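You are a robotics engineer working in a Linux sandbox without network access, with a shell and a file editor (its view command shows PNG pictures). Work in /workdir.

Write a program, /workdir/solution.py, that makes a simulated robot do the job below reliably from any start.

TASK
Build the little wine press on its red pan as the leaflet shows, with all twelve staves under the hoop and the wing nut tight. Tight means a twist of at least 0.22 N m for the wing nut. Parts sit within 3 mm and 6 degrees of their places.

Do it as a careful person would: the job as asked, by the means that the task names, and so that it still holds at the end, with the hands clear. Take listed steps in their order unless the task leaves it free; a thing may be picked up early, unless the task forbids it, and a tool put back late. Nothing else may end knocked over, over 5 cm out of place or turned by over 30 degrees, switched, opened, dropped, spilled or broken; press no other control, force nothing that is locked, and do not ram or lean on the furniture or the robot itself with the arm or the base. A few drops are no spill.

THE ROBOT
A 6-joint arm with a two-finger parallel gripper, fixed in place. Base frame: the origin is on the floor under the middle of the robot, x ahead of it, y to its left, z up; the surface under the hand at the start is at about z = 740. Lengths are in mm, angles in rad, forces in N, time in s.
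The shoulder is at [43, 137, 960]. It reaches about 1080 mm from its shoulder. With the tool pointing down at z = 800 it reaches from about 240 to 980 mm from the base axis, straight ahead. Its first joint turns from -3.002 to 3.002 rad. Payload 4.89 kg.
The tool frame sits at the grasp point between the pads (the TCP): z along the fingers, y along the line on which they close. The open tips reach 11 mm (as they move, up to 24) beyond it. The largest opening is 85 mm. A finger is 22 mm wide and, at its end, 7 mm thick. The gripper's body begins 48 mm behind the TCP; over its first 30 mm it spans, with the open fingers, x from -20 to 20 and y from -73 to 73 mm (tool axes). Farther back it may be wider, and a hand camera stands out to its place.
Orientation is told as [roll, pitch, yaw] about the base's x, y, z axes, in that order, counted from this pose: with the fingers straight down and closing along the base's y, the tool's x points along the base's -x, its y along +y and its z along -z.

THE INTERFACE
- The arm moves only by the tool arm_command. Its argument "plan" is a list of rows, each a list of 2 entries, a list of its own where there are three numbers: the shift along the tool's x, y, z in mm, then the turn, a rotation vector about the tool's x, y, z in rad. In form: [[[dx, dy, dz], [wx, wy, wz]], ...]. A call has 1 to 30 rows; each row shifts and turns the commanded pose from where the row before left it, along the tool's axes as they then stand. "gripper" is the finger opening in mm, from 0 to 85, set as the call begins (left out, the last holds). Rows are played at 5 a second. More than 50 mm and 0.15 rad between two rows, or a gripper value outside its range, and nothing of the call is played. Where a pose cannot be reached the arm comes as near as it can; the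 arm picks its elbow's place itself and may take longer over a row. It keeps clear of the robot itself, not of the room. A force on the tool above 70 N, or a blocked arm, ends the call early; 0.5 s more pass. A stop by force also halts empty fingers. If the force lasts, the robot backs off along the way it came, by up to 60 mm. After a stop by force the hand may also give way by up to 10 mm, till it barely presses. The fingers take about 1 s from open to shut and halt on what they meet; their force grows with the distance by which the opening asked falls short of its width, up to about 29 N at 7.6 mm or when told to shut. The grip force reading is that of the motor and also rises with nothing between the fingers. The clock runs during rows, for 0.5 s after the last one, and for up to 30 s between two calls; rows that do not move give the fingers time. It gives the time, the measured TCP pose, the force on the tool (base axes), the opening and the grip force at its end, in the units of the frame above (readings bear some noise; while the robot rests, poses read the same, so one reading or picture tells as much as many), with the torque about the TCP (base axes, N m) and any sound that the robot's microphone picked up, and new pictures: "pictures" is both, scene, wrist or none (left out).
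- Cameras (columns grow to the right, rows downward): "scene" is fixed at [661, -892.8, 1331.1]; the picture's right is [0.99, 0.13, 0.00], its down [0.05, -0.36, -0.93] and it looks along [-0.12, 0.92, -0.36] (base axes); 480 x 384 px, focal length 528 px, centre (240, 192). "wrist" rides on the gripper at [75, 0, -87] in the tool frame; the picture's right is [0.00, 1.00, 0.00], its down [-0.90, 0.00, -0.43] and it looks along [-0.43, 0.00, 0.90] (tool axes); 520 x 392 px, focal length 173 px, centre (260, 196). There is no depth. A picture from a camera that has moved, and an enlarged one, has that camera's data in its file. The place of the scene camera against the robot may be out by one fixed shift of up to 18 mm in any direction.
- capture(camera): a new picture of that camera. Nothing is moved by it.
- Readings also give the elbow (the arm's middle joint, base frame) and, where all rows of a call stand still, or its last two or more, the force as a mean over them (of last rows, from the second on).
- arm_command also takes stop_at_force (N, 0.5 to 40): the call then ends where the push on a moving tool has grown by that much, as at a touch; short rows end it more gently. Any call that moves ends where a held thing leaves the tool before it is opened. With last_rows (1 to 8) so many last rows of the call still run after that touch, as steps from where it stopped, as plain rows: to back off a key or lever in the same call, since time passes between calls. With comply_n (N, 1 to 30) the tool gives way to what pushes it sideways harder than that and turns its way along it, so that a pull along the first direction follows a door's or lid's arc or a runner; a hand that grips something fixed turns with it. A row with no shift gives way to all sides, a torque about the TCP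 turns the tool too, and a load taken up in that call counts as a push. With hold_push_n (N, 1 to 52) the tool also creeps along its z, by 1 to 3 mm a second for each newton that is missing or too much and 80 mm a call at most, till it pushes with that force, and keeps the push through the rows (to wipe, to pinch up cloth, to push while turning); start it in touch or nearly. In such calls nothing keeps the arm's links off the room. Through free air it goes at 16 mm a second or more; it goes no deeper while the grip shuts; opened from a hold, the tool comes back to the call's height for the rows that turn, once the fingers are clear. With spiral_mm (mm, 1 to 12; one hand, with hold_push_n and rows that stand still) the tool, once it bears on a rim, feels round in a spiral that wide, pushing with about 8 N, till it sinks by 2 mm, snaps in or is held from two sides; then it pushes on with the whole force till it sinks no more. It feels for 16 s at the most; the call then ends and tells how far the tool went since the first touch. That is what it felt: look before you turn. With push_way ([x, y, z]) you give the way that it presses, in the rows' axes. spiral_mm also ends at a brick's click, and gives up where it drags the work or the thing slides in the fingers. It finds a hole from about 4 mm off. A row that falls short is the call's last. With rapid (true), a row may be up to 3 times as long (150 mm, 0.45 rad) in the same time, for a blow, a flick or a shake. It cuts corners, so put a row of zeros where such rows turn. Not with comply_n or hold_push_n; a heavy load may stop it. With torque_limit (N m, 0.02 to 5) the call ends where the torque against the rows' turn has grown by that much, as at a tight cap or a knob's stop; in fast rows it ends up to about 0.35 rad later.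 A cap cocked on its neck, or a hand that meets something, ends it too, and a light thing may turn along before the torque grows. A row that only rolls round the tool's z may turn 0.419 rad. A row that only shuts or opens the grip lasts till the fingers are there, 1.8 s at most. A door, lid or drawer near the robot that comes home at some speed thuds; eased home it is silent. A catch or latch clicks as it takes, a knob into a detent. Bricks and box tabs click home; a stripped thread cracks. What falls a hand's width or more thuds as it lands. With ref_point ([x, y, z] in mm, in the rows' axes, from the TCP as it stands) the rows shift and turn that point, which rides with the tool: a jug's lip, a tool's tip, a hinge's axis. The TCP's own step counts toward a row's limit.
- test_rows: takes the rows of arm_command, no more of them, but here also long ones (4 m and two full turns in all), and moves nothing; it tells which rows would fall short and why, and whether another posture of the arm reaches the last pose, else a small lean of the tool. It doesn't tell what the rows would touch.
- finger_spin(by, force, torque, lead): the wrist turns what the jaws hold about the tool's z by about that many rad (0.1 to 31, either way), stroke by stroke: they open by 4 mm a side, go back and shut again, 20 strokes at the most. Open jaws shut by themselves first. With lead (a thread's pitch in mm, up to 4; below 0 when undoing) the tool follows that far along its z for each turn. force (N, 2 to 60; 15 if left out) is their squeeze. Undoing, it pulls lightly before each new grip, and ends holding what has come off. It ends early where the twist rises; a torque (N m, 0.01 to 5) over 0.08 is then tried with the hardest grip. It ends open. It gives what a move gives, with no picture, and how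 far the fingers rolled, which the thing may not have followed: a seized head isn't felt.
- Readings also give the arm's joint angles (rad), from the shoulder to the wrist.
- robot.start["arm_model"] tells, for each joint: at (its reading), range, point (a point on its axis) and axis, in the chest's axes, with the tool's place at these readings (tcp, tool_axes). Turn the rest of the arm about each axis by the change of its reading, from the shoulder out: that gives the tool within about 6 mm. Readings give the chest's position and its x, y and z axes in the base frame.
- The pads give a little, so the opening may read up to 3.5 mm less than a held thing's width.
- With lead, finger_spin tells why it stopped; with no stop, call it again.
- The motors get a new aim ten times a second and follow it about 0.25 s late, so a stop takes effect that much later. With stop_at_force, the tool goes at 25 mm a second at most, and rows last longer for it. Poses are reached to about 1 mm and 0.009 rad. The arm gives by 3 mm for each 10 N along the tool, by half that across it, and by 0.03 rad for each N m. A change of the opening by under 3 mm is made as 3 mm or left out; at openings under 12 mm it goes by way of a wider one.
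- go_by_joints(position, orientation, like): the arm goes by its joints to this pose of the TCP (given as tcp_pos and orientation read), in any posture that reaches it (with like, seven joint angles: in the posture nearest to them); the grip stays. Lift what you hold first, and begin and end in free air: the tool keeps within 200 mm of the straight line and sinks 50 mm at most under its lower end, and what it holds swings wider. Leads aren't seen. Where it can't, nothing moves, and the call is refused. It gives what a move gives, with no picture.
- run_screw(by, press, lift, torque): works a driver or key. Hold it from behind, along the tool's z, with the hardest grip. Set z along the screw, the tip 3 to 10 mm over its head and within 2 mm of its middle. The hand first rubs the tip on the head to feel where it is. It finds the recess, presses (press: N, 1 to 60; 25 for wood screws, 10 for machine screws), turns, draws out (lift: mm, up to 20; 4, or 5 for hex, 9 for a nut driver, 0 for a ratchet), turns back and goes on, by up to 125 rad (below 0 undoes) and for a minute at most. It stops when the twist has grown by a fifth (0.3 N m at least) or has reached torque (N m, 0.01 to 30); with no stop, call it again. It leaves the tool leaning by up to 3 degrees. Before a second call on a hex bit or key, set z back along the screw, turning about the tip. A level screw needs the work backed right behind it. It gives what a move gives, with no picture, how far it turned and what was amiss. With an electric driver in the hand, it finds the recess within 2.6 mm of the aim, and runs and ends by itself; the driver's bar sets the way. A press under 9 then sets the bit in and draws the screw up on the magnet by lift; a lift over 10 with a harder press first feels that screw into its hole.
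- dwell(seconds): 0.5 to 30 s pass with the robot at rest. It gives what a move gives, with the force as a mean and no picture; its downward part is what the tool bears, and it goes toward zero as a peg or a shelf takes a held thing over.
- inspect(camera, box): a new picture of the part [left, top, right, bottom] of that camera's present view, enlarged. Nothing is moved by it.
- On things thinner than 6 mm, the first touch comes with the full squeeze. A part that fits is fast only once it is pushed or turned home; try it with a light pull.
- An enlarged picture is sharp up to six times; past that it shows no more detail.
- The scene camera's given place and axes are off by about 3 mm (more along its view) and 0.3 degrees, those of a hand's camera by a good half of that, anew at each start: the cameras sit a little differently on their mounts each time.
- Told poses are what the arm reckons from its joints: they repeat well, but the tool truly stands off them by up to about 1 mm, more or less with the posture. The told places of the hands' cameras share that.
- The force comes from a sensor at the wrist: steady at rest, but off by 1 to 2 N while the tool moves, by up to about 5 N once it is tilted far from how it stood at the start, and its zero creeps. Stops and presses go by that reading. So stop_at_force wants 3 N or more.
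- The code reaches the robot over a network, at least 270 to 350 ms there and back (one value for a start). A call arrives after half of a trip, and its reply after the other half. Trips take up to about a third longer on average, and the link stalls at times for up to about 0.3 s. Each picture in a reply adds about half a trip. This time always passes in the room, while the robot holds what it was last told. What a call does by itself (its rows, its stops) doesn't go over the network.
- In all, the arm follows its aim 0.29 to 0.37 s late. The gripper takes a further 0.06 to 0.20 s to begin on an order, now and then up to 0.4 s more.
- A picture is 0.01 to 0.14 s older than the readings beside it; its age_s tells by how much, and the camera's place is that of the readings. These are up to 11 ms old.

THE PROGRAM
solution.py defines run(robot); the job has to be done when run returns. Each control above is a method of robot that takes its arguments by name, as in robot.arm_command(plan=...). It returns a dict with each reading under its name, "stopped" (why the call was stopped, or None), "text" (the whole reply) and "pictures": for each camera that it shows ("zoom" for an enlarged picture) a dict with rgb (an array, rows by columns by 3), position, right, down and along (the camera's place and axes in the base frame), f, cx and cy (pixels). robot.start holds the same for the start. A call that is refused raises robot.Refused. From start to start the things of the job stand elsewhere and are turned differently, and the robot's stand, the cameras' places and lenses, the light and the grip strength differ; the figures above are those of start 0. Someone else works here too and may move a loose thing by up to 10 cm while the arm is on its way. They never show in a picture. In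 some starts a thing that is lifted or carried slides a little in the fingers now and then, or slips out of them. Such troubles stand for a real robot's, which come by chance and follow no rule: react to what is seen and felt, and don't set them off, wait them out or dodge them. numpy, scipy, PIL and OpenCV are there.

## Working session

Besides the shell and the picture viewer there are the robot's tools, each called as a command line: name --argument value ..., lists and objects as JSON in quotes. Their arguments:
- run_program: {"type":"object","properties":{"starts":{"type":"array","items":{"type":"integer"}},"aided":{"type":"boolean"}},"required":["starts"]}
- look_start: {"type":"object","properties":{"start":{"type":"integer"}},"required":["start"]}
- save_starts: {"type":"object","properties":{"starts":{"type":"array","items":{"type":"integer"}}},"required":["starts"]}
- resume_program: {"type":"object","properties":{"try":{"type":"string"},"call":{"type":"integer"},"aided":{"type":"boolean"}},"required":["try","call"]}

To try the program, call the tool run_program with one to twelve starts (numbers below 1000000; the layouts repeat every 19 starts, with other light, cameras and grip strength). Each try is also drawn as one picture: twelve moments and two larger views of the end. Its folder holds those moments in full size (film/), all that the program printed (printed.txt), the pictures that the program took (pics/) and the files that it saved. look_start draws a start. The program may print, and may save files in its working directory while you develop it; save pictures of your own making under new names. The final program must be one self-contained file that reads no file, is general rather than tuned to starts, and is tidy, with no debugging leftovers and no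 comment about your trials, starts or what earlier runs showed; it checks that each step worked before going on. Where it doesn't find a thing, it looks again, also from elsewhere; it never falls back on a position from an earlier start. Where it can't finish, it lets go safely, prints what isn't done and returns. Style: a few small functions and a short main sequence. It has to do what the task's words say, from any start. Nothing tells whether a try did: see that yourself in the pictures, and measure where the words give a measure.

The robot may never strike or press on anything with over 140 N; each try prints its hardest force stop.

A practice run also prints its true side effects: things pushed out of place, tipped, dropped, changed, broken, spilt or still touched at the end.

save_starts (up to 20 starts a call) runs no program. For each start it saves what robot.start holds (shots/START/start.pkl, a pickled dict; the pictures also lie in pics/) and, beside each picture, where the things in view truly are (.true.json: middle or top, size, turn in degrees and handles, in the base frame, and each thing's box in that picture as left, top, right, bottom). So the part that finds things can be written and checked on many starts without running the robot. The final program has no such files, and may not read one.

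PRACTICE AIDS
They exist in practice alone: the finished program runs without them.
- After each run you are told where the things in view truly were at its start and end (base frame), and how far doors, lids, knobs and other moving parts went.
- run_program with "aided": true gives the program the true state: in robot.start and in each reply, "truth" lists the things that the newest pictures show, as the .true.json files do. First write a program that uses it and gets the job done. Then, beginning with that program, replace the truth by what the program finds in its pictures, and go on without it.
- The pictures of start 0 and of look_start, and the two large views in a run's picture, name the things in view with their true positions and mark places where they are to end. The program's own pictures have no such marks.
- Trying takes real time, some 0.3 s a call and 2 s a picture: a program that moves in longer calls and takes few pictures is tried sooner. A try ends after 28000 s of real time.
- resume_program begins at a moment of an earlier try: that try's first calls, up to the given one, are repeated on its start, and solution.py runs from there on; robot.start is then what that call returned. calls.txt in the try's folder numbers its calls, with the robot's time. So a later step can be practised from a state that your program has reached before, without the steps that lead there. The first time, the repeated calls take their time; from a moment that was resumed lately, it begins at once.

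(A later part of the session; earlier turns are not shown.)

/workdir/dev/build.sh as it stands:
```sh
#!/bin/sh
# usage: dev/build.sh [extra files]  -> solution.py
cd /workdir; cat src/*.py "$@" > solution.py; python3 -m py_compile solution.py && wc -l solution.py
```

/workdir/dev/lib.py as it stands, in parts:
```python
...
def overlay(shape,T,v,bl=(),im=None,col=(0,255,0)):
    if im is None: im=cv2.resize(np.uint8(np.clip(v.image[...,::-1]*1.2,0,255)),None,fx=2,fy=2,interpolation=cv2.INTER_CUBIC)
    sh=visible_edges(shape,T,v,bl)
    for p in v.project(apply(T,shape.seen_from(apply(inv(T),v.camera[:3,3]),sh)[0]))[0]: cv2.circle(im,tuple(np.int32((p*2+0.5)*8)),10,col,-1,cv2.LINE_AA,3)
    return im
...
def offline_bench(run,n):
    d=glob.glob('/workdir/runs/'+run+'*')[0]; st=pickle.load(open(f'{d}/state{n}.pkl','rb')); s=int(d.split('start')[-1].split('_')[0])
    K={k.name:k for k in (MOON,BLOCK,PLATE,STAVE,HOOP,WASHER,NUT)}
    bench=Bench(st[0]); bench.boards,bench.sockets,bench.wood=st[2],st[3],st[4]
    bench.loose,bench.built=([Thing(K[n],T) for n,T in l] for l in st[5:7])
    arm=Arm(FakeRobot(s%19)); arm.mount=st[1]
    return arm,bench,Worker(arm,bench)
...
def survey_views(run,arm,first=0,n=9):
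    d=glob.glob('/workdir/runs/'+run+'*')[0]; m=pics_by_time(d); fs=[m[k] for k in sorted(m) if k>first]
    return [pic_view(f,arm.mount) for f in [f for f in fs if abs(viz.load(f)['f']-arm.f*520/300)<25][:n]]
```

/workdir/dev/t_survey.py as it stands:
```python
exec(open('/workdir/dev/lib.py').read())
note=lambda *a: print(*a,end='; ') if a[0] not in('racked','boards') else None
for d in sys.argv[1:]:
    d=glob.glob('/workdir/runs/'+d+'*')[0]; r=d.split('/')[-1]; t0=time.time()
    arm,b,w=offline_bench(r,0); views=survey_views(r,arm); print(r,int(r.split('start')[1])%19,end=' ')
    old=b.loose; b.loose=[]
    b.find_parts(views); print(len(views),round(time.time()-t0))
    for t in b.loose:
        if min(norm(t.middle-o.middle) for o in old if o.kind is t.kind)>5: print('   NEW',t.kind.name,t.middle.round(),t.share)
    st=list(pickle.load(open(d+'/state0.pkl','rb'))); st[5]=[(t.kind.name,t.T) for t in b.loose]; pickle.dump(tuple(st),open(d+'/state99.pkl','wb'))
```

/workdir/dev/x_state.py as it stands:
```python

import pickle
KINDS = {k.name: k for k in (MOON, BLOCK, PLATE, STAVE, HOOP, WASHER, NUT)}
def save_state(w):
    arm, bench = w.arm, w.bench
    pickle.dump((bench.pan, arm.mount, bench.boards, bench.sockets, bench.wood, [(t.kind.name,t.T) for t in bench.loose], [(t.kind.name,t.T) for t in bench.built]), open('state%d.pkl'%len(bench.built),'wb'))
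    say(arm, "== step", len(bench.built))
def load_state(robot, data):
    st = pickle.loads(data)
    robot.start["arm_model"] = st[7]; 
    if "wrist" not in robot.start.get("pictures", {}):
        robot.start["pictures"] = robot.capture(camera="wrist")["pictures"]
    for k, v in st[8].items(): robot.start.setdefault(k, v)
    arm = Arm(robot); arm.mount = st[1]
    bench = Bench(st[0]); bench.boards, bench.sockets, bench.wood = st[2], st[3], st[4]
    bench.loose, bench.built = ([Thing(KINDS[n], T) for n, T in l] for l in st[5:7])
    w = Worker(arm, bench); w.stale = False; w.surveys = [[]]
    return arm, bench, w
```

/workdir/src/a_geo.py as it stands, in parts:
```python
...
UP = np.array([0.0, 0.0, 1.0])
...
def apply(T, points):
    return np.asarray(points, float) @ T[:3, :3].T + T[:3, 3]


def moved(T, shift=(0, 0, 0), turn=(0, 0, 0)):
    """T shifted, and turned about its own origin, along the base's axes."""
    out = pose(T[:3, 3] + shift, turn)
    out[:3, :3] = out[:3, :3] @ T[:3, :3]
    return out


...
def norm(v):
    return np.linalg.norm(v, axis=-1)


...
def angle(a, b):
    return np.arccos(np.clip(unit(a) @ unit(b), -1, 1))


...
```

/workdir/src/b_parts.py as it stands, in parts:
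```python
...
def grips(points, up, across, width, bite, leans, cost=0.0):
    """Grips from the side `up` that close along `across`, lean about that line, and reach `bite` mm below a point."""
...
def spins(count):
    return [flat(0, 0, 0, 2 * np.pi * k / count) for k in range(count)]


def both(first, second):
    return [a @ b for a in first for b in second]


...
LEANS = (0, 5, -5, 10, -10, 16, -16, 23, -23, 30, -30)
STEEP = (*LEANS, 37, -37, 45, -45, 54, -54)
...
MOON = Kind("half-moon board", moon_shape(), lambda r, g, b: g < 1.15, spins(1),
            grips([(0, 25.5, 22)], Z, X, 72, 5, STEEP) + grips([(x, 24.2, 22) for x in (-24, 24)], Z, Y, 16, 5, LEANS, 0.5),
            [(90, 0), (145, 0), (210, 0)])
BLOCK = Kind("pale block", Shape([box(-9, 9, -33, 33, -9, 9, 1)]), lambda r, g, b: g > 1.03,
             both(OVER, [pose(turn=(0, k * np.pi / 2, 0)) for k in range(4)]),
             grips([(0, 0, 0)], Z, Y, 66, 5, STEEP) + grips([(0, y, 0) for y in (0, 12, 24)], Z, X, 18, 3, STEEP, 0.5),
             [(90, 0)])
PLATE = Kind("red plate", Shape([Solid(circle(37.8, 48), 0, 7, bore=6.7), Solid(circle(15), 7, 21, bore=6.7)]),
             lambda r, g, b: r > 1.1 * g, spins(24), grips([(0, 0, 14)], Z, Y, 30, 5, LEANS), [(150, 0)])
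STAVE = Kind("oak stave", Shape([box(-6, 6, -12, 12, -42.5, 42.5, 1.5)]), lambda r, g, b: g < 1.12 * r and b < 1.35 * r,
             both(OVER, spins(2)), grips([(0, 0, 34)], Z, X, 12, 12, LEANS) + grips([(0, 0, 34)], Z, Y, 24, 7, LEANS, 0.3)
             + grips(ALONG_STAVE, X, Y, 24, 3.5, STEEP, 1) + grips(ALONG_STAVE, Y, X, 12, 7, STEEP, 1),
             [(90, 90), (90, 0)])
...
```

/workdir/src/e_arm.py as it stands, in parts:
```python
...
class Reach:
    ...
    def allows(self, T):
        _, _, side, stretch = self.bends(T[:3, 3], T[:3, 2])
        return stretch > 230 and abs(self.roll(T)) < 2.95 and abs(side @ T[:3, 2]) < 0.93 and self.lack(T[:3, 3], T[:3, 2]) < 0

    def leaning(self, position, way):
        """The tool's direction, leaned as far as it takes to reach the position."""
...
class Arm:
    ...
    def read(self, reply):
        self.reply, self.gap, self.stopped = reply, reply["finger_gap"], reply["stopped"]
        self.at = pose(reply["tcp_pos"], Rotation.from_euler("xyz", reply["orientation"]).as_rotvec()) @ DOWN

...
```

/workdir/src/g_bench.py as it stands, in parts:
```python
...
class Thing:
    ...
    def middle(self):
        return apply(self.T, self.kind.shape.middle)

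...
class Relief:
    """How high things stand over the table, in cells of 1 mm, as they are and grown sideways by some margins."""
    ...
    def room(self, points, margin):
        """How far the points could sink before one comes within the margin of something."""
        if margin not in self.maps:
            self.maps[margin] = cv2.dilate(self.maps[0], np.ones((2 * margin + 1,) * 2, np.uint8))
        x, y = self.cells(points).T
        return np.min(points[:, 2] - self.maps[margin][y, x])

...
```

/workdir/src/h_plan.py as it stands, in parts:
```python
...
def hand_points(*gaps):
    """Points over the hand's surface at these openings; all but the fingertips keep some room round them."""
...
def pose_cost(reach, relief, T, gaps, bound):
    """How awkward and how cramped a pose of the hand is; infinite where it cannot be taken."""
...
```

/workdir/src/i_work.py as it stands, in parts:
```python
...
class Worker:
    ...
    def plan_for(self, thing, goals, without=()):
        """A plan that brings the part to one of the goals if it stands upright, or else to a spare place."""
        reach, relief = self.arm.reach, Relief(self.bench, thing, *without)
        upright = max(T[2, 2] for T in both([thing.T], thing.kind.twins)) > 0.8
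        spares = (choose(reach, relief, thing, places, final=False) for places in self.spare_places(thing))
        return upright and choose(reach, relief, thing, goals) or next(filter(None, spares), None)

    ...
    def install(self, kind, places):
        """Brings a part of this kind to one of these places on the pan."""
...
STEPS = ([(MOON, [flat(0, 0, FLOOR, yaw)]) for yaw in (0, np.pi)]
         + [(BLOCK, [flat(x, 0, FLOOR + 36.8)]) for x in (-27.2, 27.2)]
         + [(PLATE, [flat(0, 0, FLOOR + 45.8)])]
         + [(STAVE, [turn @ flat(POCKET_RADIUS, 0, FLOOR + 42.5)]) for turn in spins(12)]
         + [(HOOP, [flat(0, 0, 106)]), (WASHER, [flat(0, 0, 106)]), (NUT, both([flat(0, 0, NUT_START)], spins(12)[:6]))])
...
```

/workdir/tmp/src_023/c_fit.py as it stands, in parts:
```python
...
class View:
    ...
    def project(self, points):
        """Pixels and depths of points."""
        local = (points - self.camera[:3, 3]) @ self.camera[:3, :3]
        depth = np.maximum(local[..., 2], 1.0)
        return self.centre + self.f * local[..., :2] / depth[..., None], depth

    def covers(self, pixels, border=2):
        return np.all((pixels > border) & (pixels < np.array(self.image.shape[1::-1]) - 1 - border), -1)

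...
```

```bash
cd /workdir && sleep 45; cat tmp/s1.txt; cat > dev/t_plan.py <<'EOF'
exec(open('/workdir/dev/lib.py').read())
note=lambda *a: None
def deg(T): return round(np.degrees(angle(T[:3,2],-UP)))
for d in sys.argv[1:]:
    d=glob.glob('/workdir/runs/'+d+'*')[0]; r=d.split('/')[-1]; t0=time.time()
    arm,b,w=offline_bench(r,99); out=[]
    def bring(thing,goals):
        p=w.plan_for(thing,goals)
        if not p: thing.cramped=True; out.append('CRAMP:'+thing.kind.name[:5]); return False
        thing.cramped=False
        if not p.final or p.cost>1.2 or deg(p.tool)>17: out.append(f"{thing.kind.name[:5]}{'' if p.final else '(park)'} c{p.cost:.1f} w{p.grip.width} {deg(p.tool)}/{deg(p.goal@p.grip.tool)}")
        thing.T=p.goal; return p.final
    w.bring=bring
    try:
        for kind,places in STEPS: w.install(kind,places)
    except Stuck as e: out.append('STUCK '+str(e))
    print(int(r.split('start')[1])%19,round(time.time()-t0),'s:',' | '.join(out),flush=True)
EOF

```

```text
(no output)
```

```bash
cd /workdir && ls runs | tail -30; cat tmp/s1.txt; ps aux | grep t_survey | head -3
```

```text
023_start40
023_start41
023_start42
023_start43
024_start42
025_start42
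026_start0
026_start41
026_start42
027_start2
028_start41
029_start100
029_start101
029_start102
029_start103
029_start104
029_start95
029_start96
029_start97
029_start98
029_start99
030_start105
030_start106
030_start107
030_start108
030_start109
030_start110
030_start111
030_start112
030_start113
agent     7111  0.0  0.0   4320  2692 ?        S    11:38   0:00 grep t_survey
```

```bash
cd /workdir && while pgrep -f t_survey.py >/dev/null; do sleep 3; done; cat tmp/s1.txt; (python3 dev/t_plan.py $(ls runs | grep ^029_start) > tmp/p1.txt 2>&1 &) ; timeout 500 python3 dev/t_plan.py $(ls runs | grep ^030_start) > tmp/p2.txt 2>&1; sleep 20; cat tmp/p1.txt tmp/p2.txt
```

```text
029_start100 5 hoop [0.86, 0.22]; half-moon board [0.75, 0.73, 0.25]; red plate [0.79, 0.13]; wing nut [0.71, 0.35]; brass washer [0.83, 0.32]; pale block [0.87, 0.79, 0.29]; 9 43
029_start101 6 hoop [0.86, -0.07]; half-moon board [0.73, 0.71, 0.2]; red plate [0.8, 0.03]; wing nut [0.7, 0.28]; brass washer [0.52, 0.28]; brass washer [0.52, 0.45]; pale block [0.9, 0.83, 0.3]; 9 52
029_start102 7 hoop [0.88, 0.2]; half-moon board [0.73, 0.68, 0.24]; red plate [0.8, 0.08]; wing nut [0.64, 0.25]; brass washer [0.81, 0.32]; pale block [0.84, 0.78, 0.25]; 9 38
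029_start103 8 hoop [0.9, 0.22]; half-moon board [0.8, 0.73, 0.21]; red plate [0.82, 0.02]; wing nut [0.69, 0.33]; brass washer [0.9, 0.5]; pale block [0.82, 0.81, 0.23]; 9 59
029_start104 9 hoop [0.87, 0.21]; half-moon board [0.73, 0.71, 0.22]; red plate [0.76, 0.05]; wing nut [0.72, 0.3]; brass washer [0.83, 0.46]; pale block [0.83, 0.79, 0.27]; 9 41
029_start95 0 hoop [0.88]; half-moon board [0.75, 0.74, 0.23]; red plate [0.82, 0.0]; wing nut [0.71, 0.36]; brass washer [0.87, 0.22]; pale block [0.84, 0.84, 0.47]; 9 35
029_start96 1 hoop [0.82]; half-moon board [0.66, 0.65, 0.2]; red plate [0.74, 0.06]; wing nut [0.67, 0.28]; brass washer [0.73, 0.27]; pale block [0.84, 0.82, 0.37]; 9 39
029_start97 2 hoop [0.75, 0.17]; half-moon board [0.64, 0.55, 0.18]; half-moon board [0.64, 0.55, 0.33]; red plate [0.68, 0.02]; wing nut [0.56, 0.28]; wing nut [0.56, 0.32]; brass washer [0.68, 0.25]; pale block [0.71, 0.7, 0.26]; 9 143
029_start98 3 hoop [0.89, 0.23]; half-moon board [0.78, 0.72, 0.25]; red plate [0.82, 0.04]; wing nut [0.72, 0.34]; brass washer [0.83, 0.17]; pale block [0.86, 0.31, 0.3]; pale block [0.86, 0.78, 0.52]; 9 47
   NEW pale block [363. 905. 755.] 0.796122719469914
029_start99 4 hoop [0.84, 0.22]; half-moon board [0.69, 0.66, 0.24]; red plate [0.73, 0.0]; wing nut [0.66, 0.34]; brass washer [0.81, 0.24]; pale block [0.89, 0.78, 0.28]; 9 36
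Traceback (most recent call last):
  File "/workdir/src/e_arm.py", line 122, in send
    self.read(self.robot.arm_command(plan=[[s[:3, 3].tolist(), turn_of(s).tolist()] for s in steps], **options))
              ^^^^^^^^^^^^^^^^^^^^^^
AttributeError: 'FakeRobot' object has no attribute 'arm_command'

During handling of the above exception, another exception occurred:

Traceback (most recent call last):
  File "/workdir/dev/t_plan.py", line 15, in <module>
    for kind,places in STEPS: w.install(kind,places)
                              ~~~~~~~~~^^^^^^^^^^^^^
  File "/workdir/src/i_work.py", line 285, in install
    self.take_stock()
    ~~~~~~~~~~~~~~~^^
  File "/workdir/src/i_work.py", line 61, in take_stock
    bench, views = self.bench, self.sweep()
                               ~~~~~~~~~~^^
  File "/workdir/src/i_work.py", line 52, in sweep
    self.rise()
    ~~~~~~~~~^^
  File "/workdir/src/i_work.py", line 46, in rise
    arm.line(arm.reach.tool_pose(np.r_[arm.aim[:2, 3], TABLE + HIGH], arm.aim[:3, 2], arm.reach.roll(arm.aim)), 40)
    ~~~~~~~~^^^^^^^^^^^^^^^^^^^^^^^^^^^^^^^^^^^^^^^^^^^^^^^^^^^^^^^^^^^^^^^^^^^^^^^^^^^^^^^^^^^^^^^^^^^^^^^^^^^^^^^
  File "/workdir/src/e_arm.py", line 161, in line
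    return self.follow([moved(self.aim, shift * k / count, turn * k / count) for k in range(1, count + 1)], **options)
           ~~~~~~~~~~~^^^^^^^^^^^^^^^^^^^^^^^^^^^^^^^^^^^^^^^^^^^^^^^^^^^^^^^^^^^^^^^^^^^^^^^^^^^^^^^^^^^^^^^^^^^^^^^^
  File "/workdir/src/e_arm.py", line 152, in follow
    self.send([last] * (last is not self.aim) + list(rows), **options)
    ~~~~~~~~~^^^^^^^^^^^^^^^^^^^^^^^^^^^^^^^^^^^^^^^^^^^^^^^^^^^^^^^^^
  File "/workdir/src/e_arm.py", line 123, in send
    except self.robot.Refused as refusal:
           ^^^^^^^^^^^^^^^^^^
AttributeError: 'FakeRobot' object has no attribute 'Refused'
Traceback (most recent call last):
  File "/workdir/src/e_arm.py", line 122, in send
    self.read(self.robot.arm_command(plan=[[s[:3, 3].tolist(), turn_of(s).tolist()] for s in steps], **options))
              ^^^^^^^^^^^^^^^^^^^^^^
AttributeError: 'FakeRobot' object has no attribute 'arm_command'

During handling of the above exception, another exception occurred:

Traceback (most recent call last):
  File "/workdir/dev/t_plan.py", line 15, in <module>
    for kind,places in STEPS: w.install(kind,places)
                              ~~~~~~~~~^^^^^^^^^^^^^
  File "/workdir/src/i_work.py", line 285, in install
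    self.take_stock()
    ~~~~~~~~~~~~~~~^^
  File "/workdir/src/i_work.py", line 61, in take_stock
    bench, views = self.bench, self.sweep()
                               ~~~~~~~~~~^^
  File "/workdir/src/i_work.py", line 52, in sweep
    self.rise()
    ~~~~~~~~~^^
  File "/workdir/src/i_work.py", line 46, in rise
    arm.line(arm.reach.tool_pose(np.r_[arm.aim[:2, 3], TABLE + HIGH], arm.aim[:3, 2], arm.reach.roll(arm.aim)), 40)
    ~~~~~~~~^^^^^^^^^^^^^^^^^^^^^^^^^^^^^^^^^^^^^^^^^^^^^^^^^^^^^^^^^^^^^^^^^^^^^^^^^^^^^^^^^^^^^^^^^^^^^^^^^^^^^^^
  File "/workdir/src/e_arm.py", line 161, in line
    return self.follow([moved(self.aim, shift * k / count, turn * k / count) for k in range(1, count + 1)], **options)
           ~~~~~~~~~~~^^^^^^^^^^^^^^^^^^^^^^^^^^^^^^^^^^^^^^^^^^^^^^^^^^^^^^^^^^^^^^^^^^^^^^^^^^^^^^^^^^^^^^^^^^^^^^^^
  File "/workdir/src/e_arm.py", line 152, in follow
    self.send([last] * (last is not self.aim) + list(rows), **options)
    ~~~~~~~~~^^^^^^^^^^^^^^^^^^^^^^^^^^^^^^^^^^^^^^^^^^^^^^^^^^^^^^^^^
  File "/workdir/src/e_arm.py", line 123, in send
    except self.robot.Refused as refusal:
           ^^^^^^^^^^^^^^^^^^
AttributeError: 'FakeRobot' object has no attribute 'Refused'
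```

```bash
cd /workdir && sed -i 's/    w.bring=bring/    w.bring=bring; w.take_stock=lambda: None/' dev/t_plan.py && (python3 dev/t_plan.py $(ls runs | grep ^029_start) > tmp/p1.txt 2>&1 &) ; timeout 540 python3 dev/t_plan.py $(ls runs | grep ^030_start) > tmp/p2.txt 2>&1; sleep 20; cat tmp/p1.txt tmp/p2.txt
```

```text
5 3 s: half- c0.7 w72 24/10 | wing (park) c2.4 w57 29/60
6 4 s: pale  c1.1 w66 24/23 | wing (park) c2.4 w57 22/67
7 4 s: wing (park) c0.8 w20 20/5 | wing (park) c2.4 w57 30/60
8 3 s: wing (park) c2.9 w57 37/53
9 3 s: wing (park) c2.4 w57 32/60
0 3 s: 
1 4 s: wing (park) c2.3 w57 32/60
2 4 s: wing (park) c0.9 w20 11/5 | wing (park) c1.3 w58 60/30
3 6 s: CRAMP:pale  | oak s(park) c0.2 w12 5/5 | pale  c2.2 w66 28/45
4 3 s: half- c1.4 w16 16/16 | pale  c1.6 w18 25/16 | wing (park) c2.8 w57 45/45
10 58 s: pale  c1.7 w18 24/16 | CRAMP:red p | CRAMP:red p | CRAMP:red p | CRAMP:red p | CRAMP:red p | CRAMP:red p | CRAMP:red p | CRAMP:red p | CRAMP:red p | CRAMP:red p | CRAMP:red p | CRAMP:red p | CRAMP:red p | CRAMP:red p | CRAMP:red p | CRAMP:red p | STUCK the red plate could not be put in its place
11 4 s: pale  c1.4 w66 31/30 | wing (park) c2.5 w57 28/60
12 3 s: 
13 3 s: pale  c0.5 w66 20/10
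14 4 s: pale  c1.6 w18 19/16
15 4 s: pale  c1.5 w18 15/16 | pale  c1.8 w18 16/16
16 4 s: pale  c1.2 w66 3/5 | pale  c0.7 w66 20/16 | wing (park) c2.4 w57 28/60
17 4 s: wing (park) c2.5 w57 31/60
18 4 s: pale  c1.5 w18 16/16 | wing (park) c2.4 w57 29/60
```

```bash
cd /workdir && cat > dev/t_10.py <<'EOF'
exec(open('/workdir/dev/lib.py').read())
arm,b,w=offline_bench('030_start105',99)
p=[t for t in b.loose if t.kind is PLATE][0]
print(p.middle.round(),p.T[:3,2].round(2),norm((p.middle-arm.reach.shoulder)[:2]), b.pan[:3,3])
for t in b.loose:
    if t.kind is not STAVE: print(t.kind.name,t.middle.round(),round(np.degrees(angle(t.T[:3,2],UP))))
b.loose=[t for t in b.loose if t.kind not in (MOON,BLOCK)]
rel=Relief(b,p)
print('lean needed',np.degrees(angle(arm.reach.leaning(p.middle+20*UP,-UP),-UP)),np.degrees(angle(arm.reach.leaning(p.middle+65*UP,-UP),-UP)))
for g in PLATE.grips[::2]:
    res=[]
    for T in both([p.T],PLATE.twins):
        tool=T@g.tool
        if arm.reach.allows(tool) and arm.reach.allows(moved(tool,45*UP)):
            res.append((round(np.degrees(angle(tool[:3,2],-UP))),round(rel.room(apply(tool,hand_points(30,40)),1),1),round(pose_cost(arm.reach,rel,tool,(30,40),9),1)))
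    print(round(g.cost,2),res)
views=survey_views('030_start105',arm)
ims=[]
for v in views:
    px=v.project(p.middle[None])[0]
    if v.covers(px,30)[0]:
        im=overlay(PLATE.shape,p.T,v); x,y=np.int32(px[0]*2); ims.append(cv2.resize(cv2.getRectSubPix(im,(240,240),(float(x),float(y))),None,fx=1.6,fy=1.6))
cv2.imwrite('tmp/a.png',np.hstack(ims[:4]))
EOF
python3 dev/t_10.py
```

```text
[ 873. -620.  758.] [ 0.   -0.21  0.98] 1022.6027012457479 [ 705.92309005 -158.24093372  740.23593886]
hoop [ 785. -418.  759.] 0
half-moon board [ 631. -423.  766.] 0
half-moon board [ 612. -538.  766.] 1
red plate [ 873. -620.  758.] 12
wing nut [ 677. -569.  762.] 89
brass washer [ 783. -551.  754.] 3
pale block [594. 131. 758.] 0
pale block [819. 288. 755.] 8
lean needed 29.790782060365967 29.791054292756673
0.0 []
0.09 []
0.09 []
0.17 []
0.17 []
0.28 []
0.28 []
0.4 []
0.4 []
0.52 []
0.52 []
```

View /workdir/tmp/a.png

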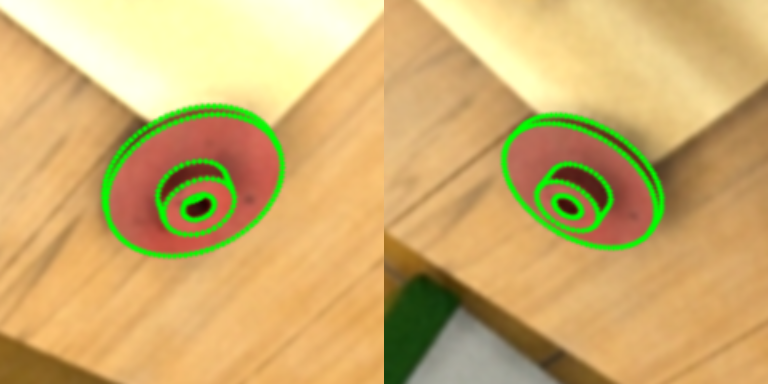

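```bash
cd /workdir && python3 - <<'EOF'
p='src/b_parts.py'; s=open(p).read()
s=s.replace('''spins(24), grips([(0, 0, 14)], Z, Y, 30, 5, LEANS), [(150, 0)])''','''spins(24), grips([(0, 0, 14)], Z, Y, 30, 5, LEANS)
             + [grip for grip in grips([(4, 0, 14)], Z, Y, 30, 5, STEEP) if grip.tool[0, 2] > 0.55], [(150, 0)])''')
open(p,'w').write(s)
EOF
python3 dev/t_plan.py 030_start105 && dev/build.sh dev/x_state.py
```

```text
10 6 s: pale  c1.7 w18 24/16 | red p c1.3 w30 30/37 | wing (park) c0.5 w20 2/0 | wing (park) c2.4 w57 30/60
1367 solution.py
```

run_program --starts '[115,116,117,118,119,120,121,122]'

```text
start 115: the program ran to its end; ended at 1410 s after 587 calls; force stops 0; side effects: none; picture: runs/031_start115/film.png
truly, at the start (base frame, mm): press pan middle [388.0, -541.0, 810.0], turned 143.0 degrees; oak stave middle [766.0, -368.0, 792.0], turned -138.0 degrees; oak stave middle [718.0, -412.0, 792.0], turned -138.0 degrees; oak stave middle [670.0, -455.0, 792.0], turned -138.0 degrees; oak stave middle [622.0, -499.0, 792.0], turned -138.0 degrees; oak stave middle [722.0, -320.0, 792.0], turned -138.0 degrees; oak stave middle [674.0, -364.0, 792.0], turned -138.0 degrees; oak stave middle [626.0, -407.0, 792.0], turned -138.0 degrees; oak stave middle [578.0, -451.0, 792.0], turned -138.0 degrees; oak stave middle [679.0, -272.0, 792.0], turned -138.0 degrees; oak stave middle [630.0, -316.0, 792.0], turned -138.0 degrees; oak stave middle [582.0, -359.0, 792.0], turned -138.0 degrees; oak stave middle [534.0, -403.0, 792.0], turned -138.0 degrees; half-moon board middle [151.0, -678.0, 766.0], turned -129.0 degrees; pale block middle [624.0, -190.0, 759.0], turned -19.0 degrees; half-moon board middle [70.0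, -780.0, 766.0], turned -129.0 degrees
truly, at the end (base frame, mm): press pan middle [388.0, -541.0, 810.0], turned 143.0 degrees; oak stave middle [323.0, -576.0, 818.0], turned 113.0 degrees; oak stave middle [434.0, -530.0, 817.0], turned -67.0 degrees; oak stave middle [371.0, -612.0, 817.0], turned 172.0 degrees; oak stave middle [319.0, -545.0, 818.0], turned 83.0 degrees; oak stave middle [439.0, -561.0, 817.0], turned -97.0 degrees; oak stave middle [343.0, -601.0, 817.0], turned 143.0 degrees; oak stave middle [331.0, -517.0, 817.0], turned 52.0 degrees; oak stave middle [416.0, -505.0, 817.0], turned 143.0 degrees; oak stave middle [427.0, -589.0, 817.0], turned -128.0 degrees; pale block middle [401.0, -570.0, 812.0], turned 143.0 degrees; half-moon board middle [362.0, -573.0, 791.0], turned 143.0 degrees; pressure plate middle [379.0, -553.0, 831.0], turned -164.0 degrees; brass washer middle [379.0, -553.0, 846.0], turned -135.0 degrees; iron hoop middle [379.0, -553.0, 855.0], turned -109.0 degrees; wing nut middle [224.0, -752.0, 763.0], turned 179.0 degrees
wing nut: it is no longer there; trying again
wing nut: it is no longer there; trying again
wing nut: it does not come away in the fingers; trying again
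wing nut: it does not come away in the fingers; trying again
wing nut: it does not come away in the fingers; trying again
wing nut: it does not come away in the fingers; trying again
wing nut: it does not come away in the fingers; trying again
wing nut: it does not come away in the fingers; trying again
wing nut: it does not come away in the fingers; trying again
wing nut: it does not come away in the fingers; trying again
wing nut: it is no longer there; trying again
wing nut: it does not come away in the fingers; trying again
wing nut: it does not come away in the fingers; trying again
wing nut: it does not come away in the fingers; trying again
wing nut: it does not come away in the fingers; trying again
Stopped: the wing nut could not be put in its place. Not done: wing nut, tightening the wing nut.

start 116: the program ran to its end; ended at 1346 s after 568 calls; force stops 0; side effects: none; picture: runs/031_start116/film.png
truly, at the start (base frame, mm): press pan middle [627.0, -148.0, 810.0], turned 96.0 degrees; oak stave middle [746.0, 268.0, 792.0], turned -92.0 degrees; oak stave middle [744.0, 204.0, 792.0], turned -92.0 degrees; oak stave middle [742.0, 139.0, 792.0], turned -92.0 degrees; oak stave middle [740.0, 74.0, 792.0], turned -92.0 degrees; oak stave middle [681.0, 270.0, 792.0], turned -92.0 degrees; oak stave middle [679.0, 205.0, 792.0], turned -92.0 degrees; oak stave middle [677.0, 141.0, 792.0], turned -92.0 degrees; oak stave middle [675.0, 76.0, 792.0], turned -92.0 degrees; oak stave middle [616.0, 272.0, 792.0], turned -92.0 degrees; oak stave middle [614.0, 207.0, 792.0], turned -92.0 degrees; oak stave middle [612.0, 142.0, 792.0], turned -92.0 degrees; oak stave middle [610.0, 77.0, 792.0], turned -92.0 degrees; half-moon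 board middle [469.0, -375.0, 766.0], turned 152.0 degrees; pale block middle [558.0, 143.0, 759.0], turned -6.0 degrees; half-moon board middle [458.0, -526.0, 765.0], turned -109.0 degrees
truly, at the end (base frame, mm): press pan middle [627.0, -148.0, 810.0], turned 96.0 degrees; oak stave middle [637.0, -94.0, 817.0], turned 156.0 degrees; oak stave middle [668.0, -174.0, 817.0], turned 66.0 degrees; oak stave middle [588.0, -204.0, 818.0], turned 156.0 degrees; oak stave middle [557.0, -125.0, 817.0], turned -114.0 degrees; oak stave middle [662.0, -114.0, 817.0], turned 126.0 degrees; oak stave middle [647.0, -198.0, 817.0], turned -144.0 degrees; oak stave middle [564.0, -185.0, 818.0], turned 126.0 degrees; oak stave middle [577.0, -101.0, 817.0], turned 36.0 degrees; oak stave middle [619.0, -209.0, 817.0], turned -174.0 degrees; oak stave middle [553.0, -155.0, 817.0], turned 96.0 degrees; oak stave middle [607.0, -90.0, 817.0], turned 6.0 degrees; pressure plate middle [612.0, -149.0, 831.0], turned -157.0 degrees; brass washer middle [613.0, -149.0, 846.0], turned 125.0 degrees; iron hoop middle [613.0, -150.0, 855.0], turned 104.0 degrees; wing nut middle [570.0, -580.0, 753.0], turned -151.0 degrees
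wing nut: it does not come away in the fingers; trying again
wing nut: it does not come away in the fingers; trying again
wing nut: it does not come away in the fingers; trying again
wing nut: it does not come away in the fingers; trying again
wing nut: it does not come away in the fingers; trying again
wing nut: it does not come away in the fingers; trying again
wing nut: it does not come away in the fingers; trying again
wing nut: it does not come away in the fingers; trying again
wing nut: it does not come away in the fingers; trying again
wing nut: it does not come away in the fingers; trying again
wing nut: it does not come away in the fingers; trying again
wing nut: it does not come away in the fingers; trying again
wing nut: it does not come away in the fingers; trying again
wing nut: it does not come away in the fingers; trying again
wing nut: it does not come away in the fingers; trying again
wing nut: it does not come away in the fingers; trying again
Stopped: the wing nut could not be put in its place. Not done: wing nut, tightening the wing nut.

start 117: the program ran to its end; ended at 1157 s after 463 calls; force stops 0; side effects: none; picture: runs/031_start117/film.png
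truly, at the start (base frame, mm): press pan middle [524.0, 483.0, 810.0], turned -133.0 degrees; oak stave middle [336.0, 866.0, 792.0], turned -45.0 degrees; oak stave middle [382.0, 820.0, 792.0], turned -45.0 degrees; oak stave middle [428.0, 774.0, 792.0], turned -45.0 degrees; oak stave middle [474.0, 728.0, 792.0], turned -45.0 degrees; oak stave middle [290.0, 820.0, 792.0], turned -45.0 degrees; oak stave middle [336.0, 774.0, 792.0], turned -45.0 degrees; oak stave middle [382.0, 728.0, 792.0], turned -45.0 degrees; oak stave middle [428.0, 682.0, 792.0], turned -45.0 degrees; oak stave middle [244.0, 774.0, 792.0], turned -45.0 degrees; oak stave middle [290.0, 728.0, 792.0], turned -45.0 degrees; oak stave middle [336.0, 682.0, 792.0], turned -45.0 degrees; oak stave middle [382.0, 636.0, 792.0], turned -45.0 degrees; half-moon board middle [592.0, 235.0, 766.0], turned 45.0 degrees; pale block middle [364.0, 904.0, 755.0], turned 24.0 degrees; half-moon board middle [703.0, 125.0, 766.0], turned -34.0 degrees
truly, at the end (base frame, mm): press pan middle [524.0, 483.0, 810.0], turned -133.0 degrees; oak stave middle [580.0, 433.0, 817.0], turned -133.0 degrees; oak stave middle [490.0, 513.0, 817.0], turned -133.0 degrees; oak stave middle [575.0, 518.0, 817.0], turned 137.0 degrees; oak stave middle [478.0, 456.0, 817.0], turned -73.0 degrees; oak stave middle [516.0, 531.0, 817.0], turned -163.0 degrees; oak stave middle [593.0, 491.0, 817.0], turned -73.0 degrees; oak stave middle [521.0, 415.0, 817.0], turned 167.0 degrees; oak stave middle [476.0, 486.0, 817.0], turned -102.0 degrees; oak stave middle [548.0, 531.0, 817.0], turned 167.0 degrees; oak stave middle [593.0, 460.0, 817.0], turned -103.0 degrees; oak stave middle [494.0, 429.0, 817.0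], turned 137.0 degrees; half-moon board middle [555.0, 456.0, 791.0], turned -133.0 degrees; pale block middle [517.0, 453.0, 812.0], turned 48.0 degrees; half-moon board middle [515.0, 491.0, 791.0], turned 48.0 degrees; pale block middle [553.0, 494.0, 812.0], turned 48.0 degrees
pale block: the fingers find no room round it; trying again
brass washer: the part slipped out of the fingers; trying again
The wing nut is tight, at 0.53 N m.

start 118: the program ran to its end; ended at 1665 s after 666 calls; force stops 0; side effects: none; picture: runs/031_start118/film.png
truly, at the start (base frame, mm): press pan middle [279.0, -452.0, 810.0], turned 122.0 degrees; oak stave middle [640.0, -238.0, 792.0], turned -132.0 degrees; oak stave middle [597.0, -286.0, 792.0], turned -132.0 degrees; oak stave middle [553.0, -334.0, 792.0], turned -132.0 degrees; oak stave middle [510.0, -382.0, 792.0], turned -132.0 degrees; oak stave middle [592.0, -194.0, 792.0], turned -132.0 degrees; oak stave middle [549.0, -242.0, 792.0], turned -132.0 degrees; oak stave middle [505.0, -291.0, 792.0], turned -132.0 degrees; oak stave middle [461.0, -339.0, 792.0], turned -132.0 degrees; oak stave middle [544.0, -150.0, 792.0], turned -132.0 degrees; oak stave middle [500.0, -199.0, 792.0], turned -132.0 degrees; oak stave middle [457.0, -247.0, 792.0], turned -132.0 degrees; oak stave middle [413.0, -295.0, 792.0], turned -132.0 degrees; half-moon board middle [20.0, -543.0, 766.0], turned 149.0 degrees; pale block middle [609.0, -123.0, 755.0], turned 133.0 degrees; half-moon board middle [-105.0, -683.0, 766.0], turned -150.0 degrees
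truly, at the end (base frame, mm): press pan middle [279.0, -452.0, 810.0], turned 122.0 degrees; oak stave middle [207.0, -462.0, 817.0], turned 92.0 degrees; oak stave middle [327.0, -458.0, 817.0], turned -88.0 degrees; oak stave middle [238.0, -513.0, 817.0], turned 153.0 degrees; oak stave middle [214.0, -432.0, 817.0], turned 62.0 degrees; oak stave middle [294.0, -406.0, 817.0], turned -27.0 degrees; oak stave middle [320.0, -488.0, 817.0], turned -117.0 degrees; oak stave middle [216.0, -492.0, 817.0], turned 122.0 degrees; oak stave middle [234.0, -408.0, 817.0], turned 32.0 degrees; oak stave middle [317.0, -427.0, 817.0], turned -58.0 degrees; half-moon board middle [244.0, -473.0, 791.0], turned 122.0 degrees; pale block middle [251.0, -437.0, 812.0], turned -57.0 degrees; pressure plate middle [266.0, -461.0, 831.0], turned -9.0 degrees; brass washer middle [267.0, -460.0, 846.0], turned -140.0 degrees; iron hoop middle [267.0, -460.0, 854.0], turned -118.0 degrees; wing nut middle [108.0, -517.0, 763.0], turned -27.0 degrees
half-moon board: the part slipped out of the fingers; trying again
half-moon board: the part slipped out of the fingers; trying again
brass washer: the fingers find no room round it; trying again
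brass washer: the fingers find no room round it; trying again
brass washer: the fingers find no room round it; trying again
brass washer: the fingers find no room round it; trying again
wing nut: it does not come away in the fingers; trying again
wing nut: it does not come away in the fingers; trying again
wing nut: it does not come away in the fingers; trying again
wing nut: it does not come away in the fingers; trying again
wing nut: it does not come away in the fingers; trying again
wing nut: it does not come away in the fingers; trying again
wing nut: it does not come away in the fingers; trying again
wing nut: it does not come away in the fingers; trying again
wing nut: it does not come away in the fingers; trying again
wing nut: it does not come away in the fingers; trying again
wing nut: it does not come away in the fingers; trying again
wing nut: it does not come away in the fingers; trying again
wing nut: it does not come away in the fingers; trying again
wing nut: it does not come away in the fingers; trying again
wing nut: it does not come away in the fingers; trying again
wing nut: it does not come away in the fingers; trying again
Stopped: the wing nut could not be put in its place. Not done: wing nut, tightening the wing nut.

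start 119: the program ran to its end; ended at 1219 s after 415 calls; force stops 0; side effects: none; picture: runs/031_start119/film.png
truly, at the start (base frame, mm): press pan middle [541.0, 371.0, 810.0], turned -67.0 degrees; oak stave middle [363.0, 745.0, 792.0], turned -46.0 degrees; oak stave middle [408.0, 698.0, 792.0], turned -46.0 degrees; oak stave middle [453.0, 652.0, 792.0], turned -46.0 degrees; oak stave middle [498.0, 605.0, 792.0], turned -46.0 degrees; oak stave middle [316.0, 700.0, 792.0], turned -46.0 degrees; oak stave middle [361.0, 653.0, 792.0], turned -46.0 degrees; oak stave middle [407.0, 606.0, 792.0], turned -46.0 degrees; oak stave middle [452.0, 560.0, 792.0], turned -46.0 degrees; oak stave middle [270.0, 655.0, 792.0], turned -46.0 degrees; oak stave middle [315.0, 608.0, 792.0], turned -46.0 degrees; oak stave middle [360.0, 561.0, 792.0], turned -46.0 degrees; oak stave middle [405.0, 515.0, 792.0], turned -46.0 degrees; half-moon board middle [651.0, 144.0, 766.0], turned -45.0 degrees; pale block middle [148.0, 583.0, 759.0], turned 8.0 degrees; half-moon board middle [755.0, -37.0, 764.0], turned 97.0 degrees
truly, at the end (base frame, mm): press pan middle [541.0, 371.0, 810.0], turned -67.0 degrees; oak stave middle [481.0, 715.0, 746.0], turned 63.0 degrees; oak stave middle [495.0, 384.0, 817.0], turned -97.0 degrees; oak stave middle [563.0, 437.0, 817.0], turned 173.0 degrees; oak stave middle [615.0, 370.0, 817.0], turned 83.0 degrees; oak stave middle [518.0, 329.0, 817.0], turned 143.0 degrees; oak stave middle [507.0, 414.0, 817.0], turned -127.0 degrees; oak stave middle [592.0, 425.0, 817.0], turned 143.0 degrees; oak stave middle [603.0, 341.0, 817.0], turned 53.0 degrees; oak stave middle [532.0, 433.0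, 817.0], turned -157.0 degrees; oak stave middle [611.0, 400.0, 817.0], turned -68.0 degrees; oak stave middle [578.0, 322.0, 817.0], turned 23.0 degrees; pale block middle [566.0, 351.0, 812.0], turned -66.0 degrees; half-moon board middle [530.0, 367.0, 791.0], turned 113.0 degrees; pressure plate middle [556.0, 377.0, 831.0], turned -22.0 degrees; brass washer middle [821.0, 32.0, 754.0], turned 40.0 degrees
oak stave: the part slipped out of the fingers; trying again
oak stave: the fingers find no room round it; trying again
oak stave: the fingers find no room round it; trying again
oak stave: the fingers find no room round it; trying again
oak stave: the fingers find no room round it; trying again
oak stave: the fingers find no room round it; trying again
oak stave: the fingers find no room round it; trying again
oak stave: the fingers find no room round it; trying again
oak stave: the fingers find no room round it; trying again
oak stave: the fingers find no room round it; trying again
oak stave: the fingers find no room round it; trying again
oak stave: the fingers find no room round it; trying again
oak stave: the fingers find no room round it; trying again
oak stave: the fingers find no room round it; trying again
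oak stave: the fingers find no room round it; trying again
oak stave: the fingers find no room round it; trying again
Stopped: the oak stave could not be put in its place. Not done: oak stave, hoop, brass washer, wing nut, tightening the wing nut.

start 120: the program ran to its end; ended at 1378 s after 480 calls; force stops 0; side effects: none; picture: runs/031_start120/film.png
truly, at the start (base frame, mm): press pan middle [625.0, -182.0, 810.0], turned -97.0 degrees; oak stave middle [753.0, 217.0, 792.0], turned -93.0 degrees; oak stave middle [750.0, 152.0, 792.0], turned -93.0 degrees; oak stave middle [747.0, 87.0, 792.0], turned -93.0 degrees; oak stave middle [744.0, 22.0, 792.0], turned -93.0 degrees; oak stave middle [689.0, 220.0, 792.0], turned -93.0 degrees; oak stave middle [685.0, 155.0, 792.0], turned -93.0 degrees; oak stave middle [682.0, 90.0, 792.0], turned -93.0 degrees; oak stave middle [679.0, 25.0, 792.0], turned -93.0 degrees; oak stave middle [624.0, 223.0, 792.0], turned -93.0 degrees; oak stave middle [621.0, 158.0, 792.0], turned -93.0 degrees; oak stave middle [617.0, 93.0, 792.0], turned -93.0 degrees; oak stave middle [614.0, 28.0, 792.0], turned -93.0 degrees; half-moon board middle [520.0, -425.0, 766.0], turned -92.0 degrees; pale block middle [604.0, 282.0, 749.0], turned -72.0 degrees; half-moon board middle [472.0, -595.0, 766.0], turned -111.0 degrees
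truly, at the end (base frame, mm): press pan middle [625.0, -182.0, 810.0], turned -97.0 degrees; oak stave middle [585.0, -207.0, 817.0], turned 113.0 degrees; oak stave middle [616.0, -129.0, 817.0], turned -157.0 degrees; oak stave middle [740.0, -89.0, 746.0], turned -158.0 degrees; oak stave middle [688.0, -220.0, 817.0], turned 53.0 degrees; oak stave middle [592.0, -148.0, 817.0], turned -127.0 degrees; oak stave middle [676.0, -136.0, 817.0], turned 143.0 degrees; oak stave middle [699.0, -191.0, 817.0], turned -97.0 degrees; oak stave middle [633.0, -244.0, 817.0], turned -7.0 degrees; oak stave middle [581.0, -177.0, 817.0], turned 83.0 degrees; oak stave middle [647.0, -125.0, 817.0], turned 173.0 degrees; oak stave middle [695.0, -161.0, 817.0], turned -67.0 degrees; oak stave middle [663.0, -239.0, 817.0], turned 23.0 degrees; half-moon board middle [667.0, -188.0, 791.0], turned -97.0 degrees; pale block middle [637.0, -211.0, 812.0], turned 83.0 degrees; half-moon board middle [614.0, -181.0, 791.0], turned 83.0 degrees
pale block: the part slipped out of the fingers; trying again
oak stave: the part slipped out of the fingers; trying again
oak stave: the fingers find no room round it; trying again
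oak stave: the fingers find no room round it; trying again
oak stave: the fingers find no room round it; trying again
oak stave: the fingers find no room round it; trying again
oak stave: the fingers find no room round it; trying again
oak stave: it is not near where it was; trying again
oak stave: the fingers find no room round it; trying again
oak stave: the fingers find no room round it; trying again
oak stave: the fingers find no room round it; trying again
oak stave: the fingers find no room round it; trying again
oak stave: the fingers find no room round it; trying again
oak stave: the fingers find no room round it; trying again
oak stave: the fingers find no room round it; trying again
oak stave: the fingers find no room round it; trying again
oak stave: the fingers find no room round it; trying again
oak stave: the fingers find no room round it; trying again
oak stave: the fingers find no room round it; trying again
Stopped: the oak stave could not be put in its place. Not done: oak stave, hoop, brass washer, wing nut, tightening the wing nut.

start 121: the program ran to its end; ended at 1484 s after 622 calls; force stops 0; side effects: none; picture: runs/031_start121/film.png
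truly, at the start (base frame, mm): press pan middle [516.0, 462.0, 810.0], turned 126.0 degrees; oak stave middle [320.0, 859.0, 792.0], turned -44.0 degrees; oak stave middle [367.0, 814.0, 792.0], turned -44.0 degrees; oak stave middle [414.0, 769.0, 792.0], turned -44.0 degrees; oak stave middle [460.0, 723.0, 792.0], turned -44.0 degrees; oak stave middle [275.0, 813.0, 792.0], turned -44.0 degrees; oak stave middle [322.0, 767.0, 792.0], turned -44.0 degrees; oak stave middle [368.0, 722.0, 792.0], turned -44.0 degrees; oak stave middle [415.0, 677.0, 792.0], turned -44.0 degrees; oak stave middle [230.0, 766.0, 792.0], turned -44.0 degrees; oak stave middle [277.0, 721.0, 792.0], turned -44.0 degrees; oak stave middle [323.0, 675.0, 792.0], turned -44.0 degrees; oak stave middle [370.0, 630.0, 792.0], turned -44.0 degrees; half-moon board middle [666.0, 176.0, 766.0], turned -32.0 degrees; pale block middle [220.0, 708.0, 759.0], turned -114.0 degrees; half-moon board middle [722.0, 80.0, 766.0], turned 62.0 degrees
truly, at the end (base frame, mm): press pan middle [516.0, 462.0, 810.0], turned 126.0 degrees; oak stave middle [498.0, 513.0, 817.0], turned -174.0 degrees; oak stave middle [564.0, 459.0, 817.0], turned -84.0 degrees; oak stave middle [510.0, 394.0, 817.0], turned -174.0 degrees; oak stave middle [444.0, 447.0, 817.0], turned -84.0 degrees; oak stave middle [559.0, 429.0, 817.0], turned -114.0 degrees; oak stave middle [479.0, 399.0, 817.0], turned 156.0 degrees; oak stave middle [449.0, 478.0, 817.0], turned -114.0 degrees; oak stave middle [553.0, 488.0, 817.0], turned 126.0 degrees; oak stave middle [539.0, 405.0, 817.0], turned -144.0 degrees; oak stave middle [456.0, 418.0, 817.0], turned 126.0 degrees; oak stave middle [469.0, 502.0, 817.0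], turned -144.0 degrees; half-moon board middle [482.0, 437.0, 791.0], turned 125.0 degrees; pale block middle [488.0, 475.0, 812.0], turned 126.0 degrees; pressure plate middle [505.0, 453.0, 831.0], turned 134.0 degrees; brass washer middle [504.0, 453.0, 846.0], turned 43.0 degrees
half-moon board: it is no longer there; trying again
hoop: the part slipped out of the fingers; trying again
wing nut: it does not come away in the fingers; trying again
wing nut: it does not come away in the fingers; trying again
wing nut: it does not come away in the fingers; trying again
wing nut: it does not come away in the fingers; trying again
wing nut: it does not come away in the fingers; trying again
wing nut: it does not come away in the fingers; trying again
wing nut: it does not come away in the fingers; trying again
wing nut: it does not come away in the fingers; trying again
wing nut: it does not come away in the fingers; trying again
wing nut: it does not come away in the fingers; trying again
wing nut: it does not come away in the fingers; trying again
wing nut: it does not come away in the fingers; trying again
wing nut: it does not come away in the fingers; trying again
wing nut: it does not come away in the fingers; trying again
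wing nut: it does not come away in the fingers; trying again
Stopped: the wing nut could not be put in its place. Not done: wing nut, tightening the wing nut.

start 122: the program ran to its end; ended at 1305 s after 553 calls; force stops 0; side effects: none; picture: runs/031_start122/film.png
truly, at the start (base frame, mm): press pan middle [487.0, 458.0, 810.0], turned 88.0 degrees; oak stave middle [294.0, 832.0, 792.0], turned -44.0 degrees; oak stave middle [340.0, 786.0, 792.0], turned -44.0 degrees; oak stave middle [387.0, 741.0, 792.0], turned -44.0 degrees; oak stave middle [433.0, 695.0, 792.0], turned -44.0 degrees; oak stave middle [248.0, 785.0, 792.0], turned -44.0 degrees; oak stave middle [295.0, 740.0, 792.0], turned -44.0 degrees; oak stave middle [341.0, 694.0, 792.0], turned -44.0 degrees; oak stave middle [388.0, 649.0, 792.0], turned -44.0 degrees; oak stave middle [203.0, 739.0, 792.0], turned -44.0 degrees; oak stave middle [249.0, 693.0, 792.0], turned -44.0 degrees; oak stave middle [296.0, 648.0, 792.0], turned -44.0 degrees; oak stave middle [342.0, 602.0, 792.0], turned -44.0 degrees; half-moon board middle [571.0, 172.0, 766.0], turned -19.0 degrees; pale block middle [120.0, 656.0, 759.0], turned -62.0 degrees; half-moon board middle [667.0, 98.0, 766.0], turned -76.0 degrees
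truly, at the end (base frame, mm): press pan middle [487.0, 458.0, 810.0], turned 88.0 degrees; oak stave middle [504.0, 509.0, 817.0], turned 147.0 degrees; oak stave middle [522.0, 426.0, 817.0], turned -122.0 degrees; oak stave middle [440.0, 408.0, 817.0], turned 148.0 degrees; oak stave middle [421.0, 490.0, 817.0], turned -122.0 degrees; oak stave middle [526.0, 486.0, 817.0], turned -62.0 degrees; oak stave middle [500.0, 405.0, 817.0], turned -152.0 degrees; oak stave middle [420.0, 431.0, 817.0], turned -62.0 degrees; oak stave middle [444.0, 511.0, 817.0], turned -153.0 degrees; oak stave middle [533.0, 456.0, 817.0], turned -92.0 degrees; oak stave middle [470.0, 398.0, 817.0], turned 178.0 degrees; oak stave middle [412.0, 460.0, 817.0], turned -92.0 degrees; oak stave middle [474.0, 519.0, 817.0], turned 178.0 degrees; half-moon board middle [446.0, 460.0, 791.0], turned 88.0 degrees; pressure plate middle [473.0, 459.0, 831.0], turned 125.0 degrees; brass washer middle [472.0, 458.0, 846.0], turned 62.0 degrees
wing nut: it does not come away in the fingers; trying again
wing nut: it does not come away in the fingers; trying again
wing nut: it does not come away in the fingers; trying again
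wing nut: it does not come away in the fingers; trying again
wing nut: it does not come away in the fingers; trying again
wing nut: it does not come away in the fingers; trying again
wing nut: it does not come away in the fingers; trying again
wing nut: it does not come away in the fingers; trying again
wing nut: it does not come away in the fingers; trying again
wing nut: it does not come away in the fingers; trying again
wing nut: it does not come away in the fingers; trying again
wing nut: it does not come away in the fingers; trying again
wing nut: it does not come away in the fingers; trying again
wing nut: it does not come away in the fingers; trying again
wing nut: it does not come away in the fingers; trying again
wing nut: it does not come away in the fingers; trying again
Stopped: the wing nut could not be put in its place. Not done: wing nut, tightening the wing nut.
```

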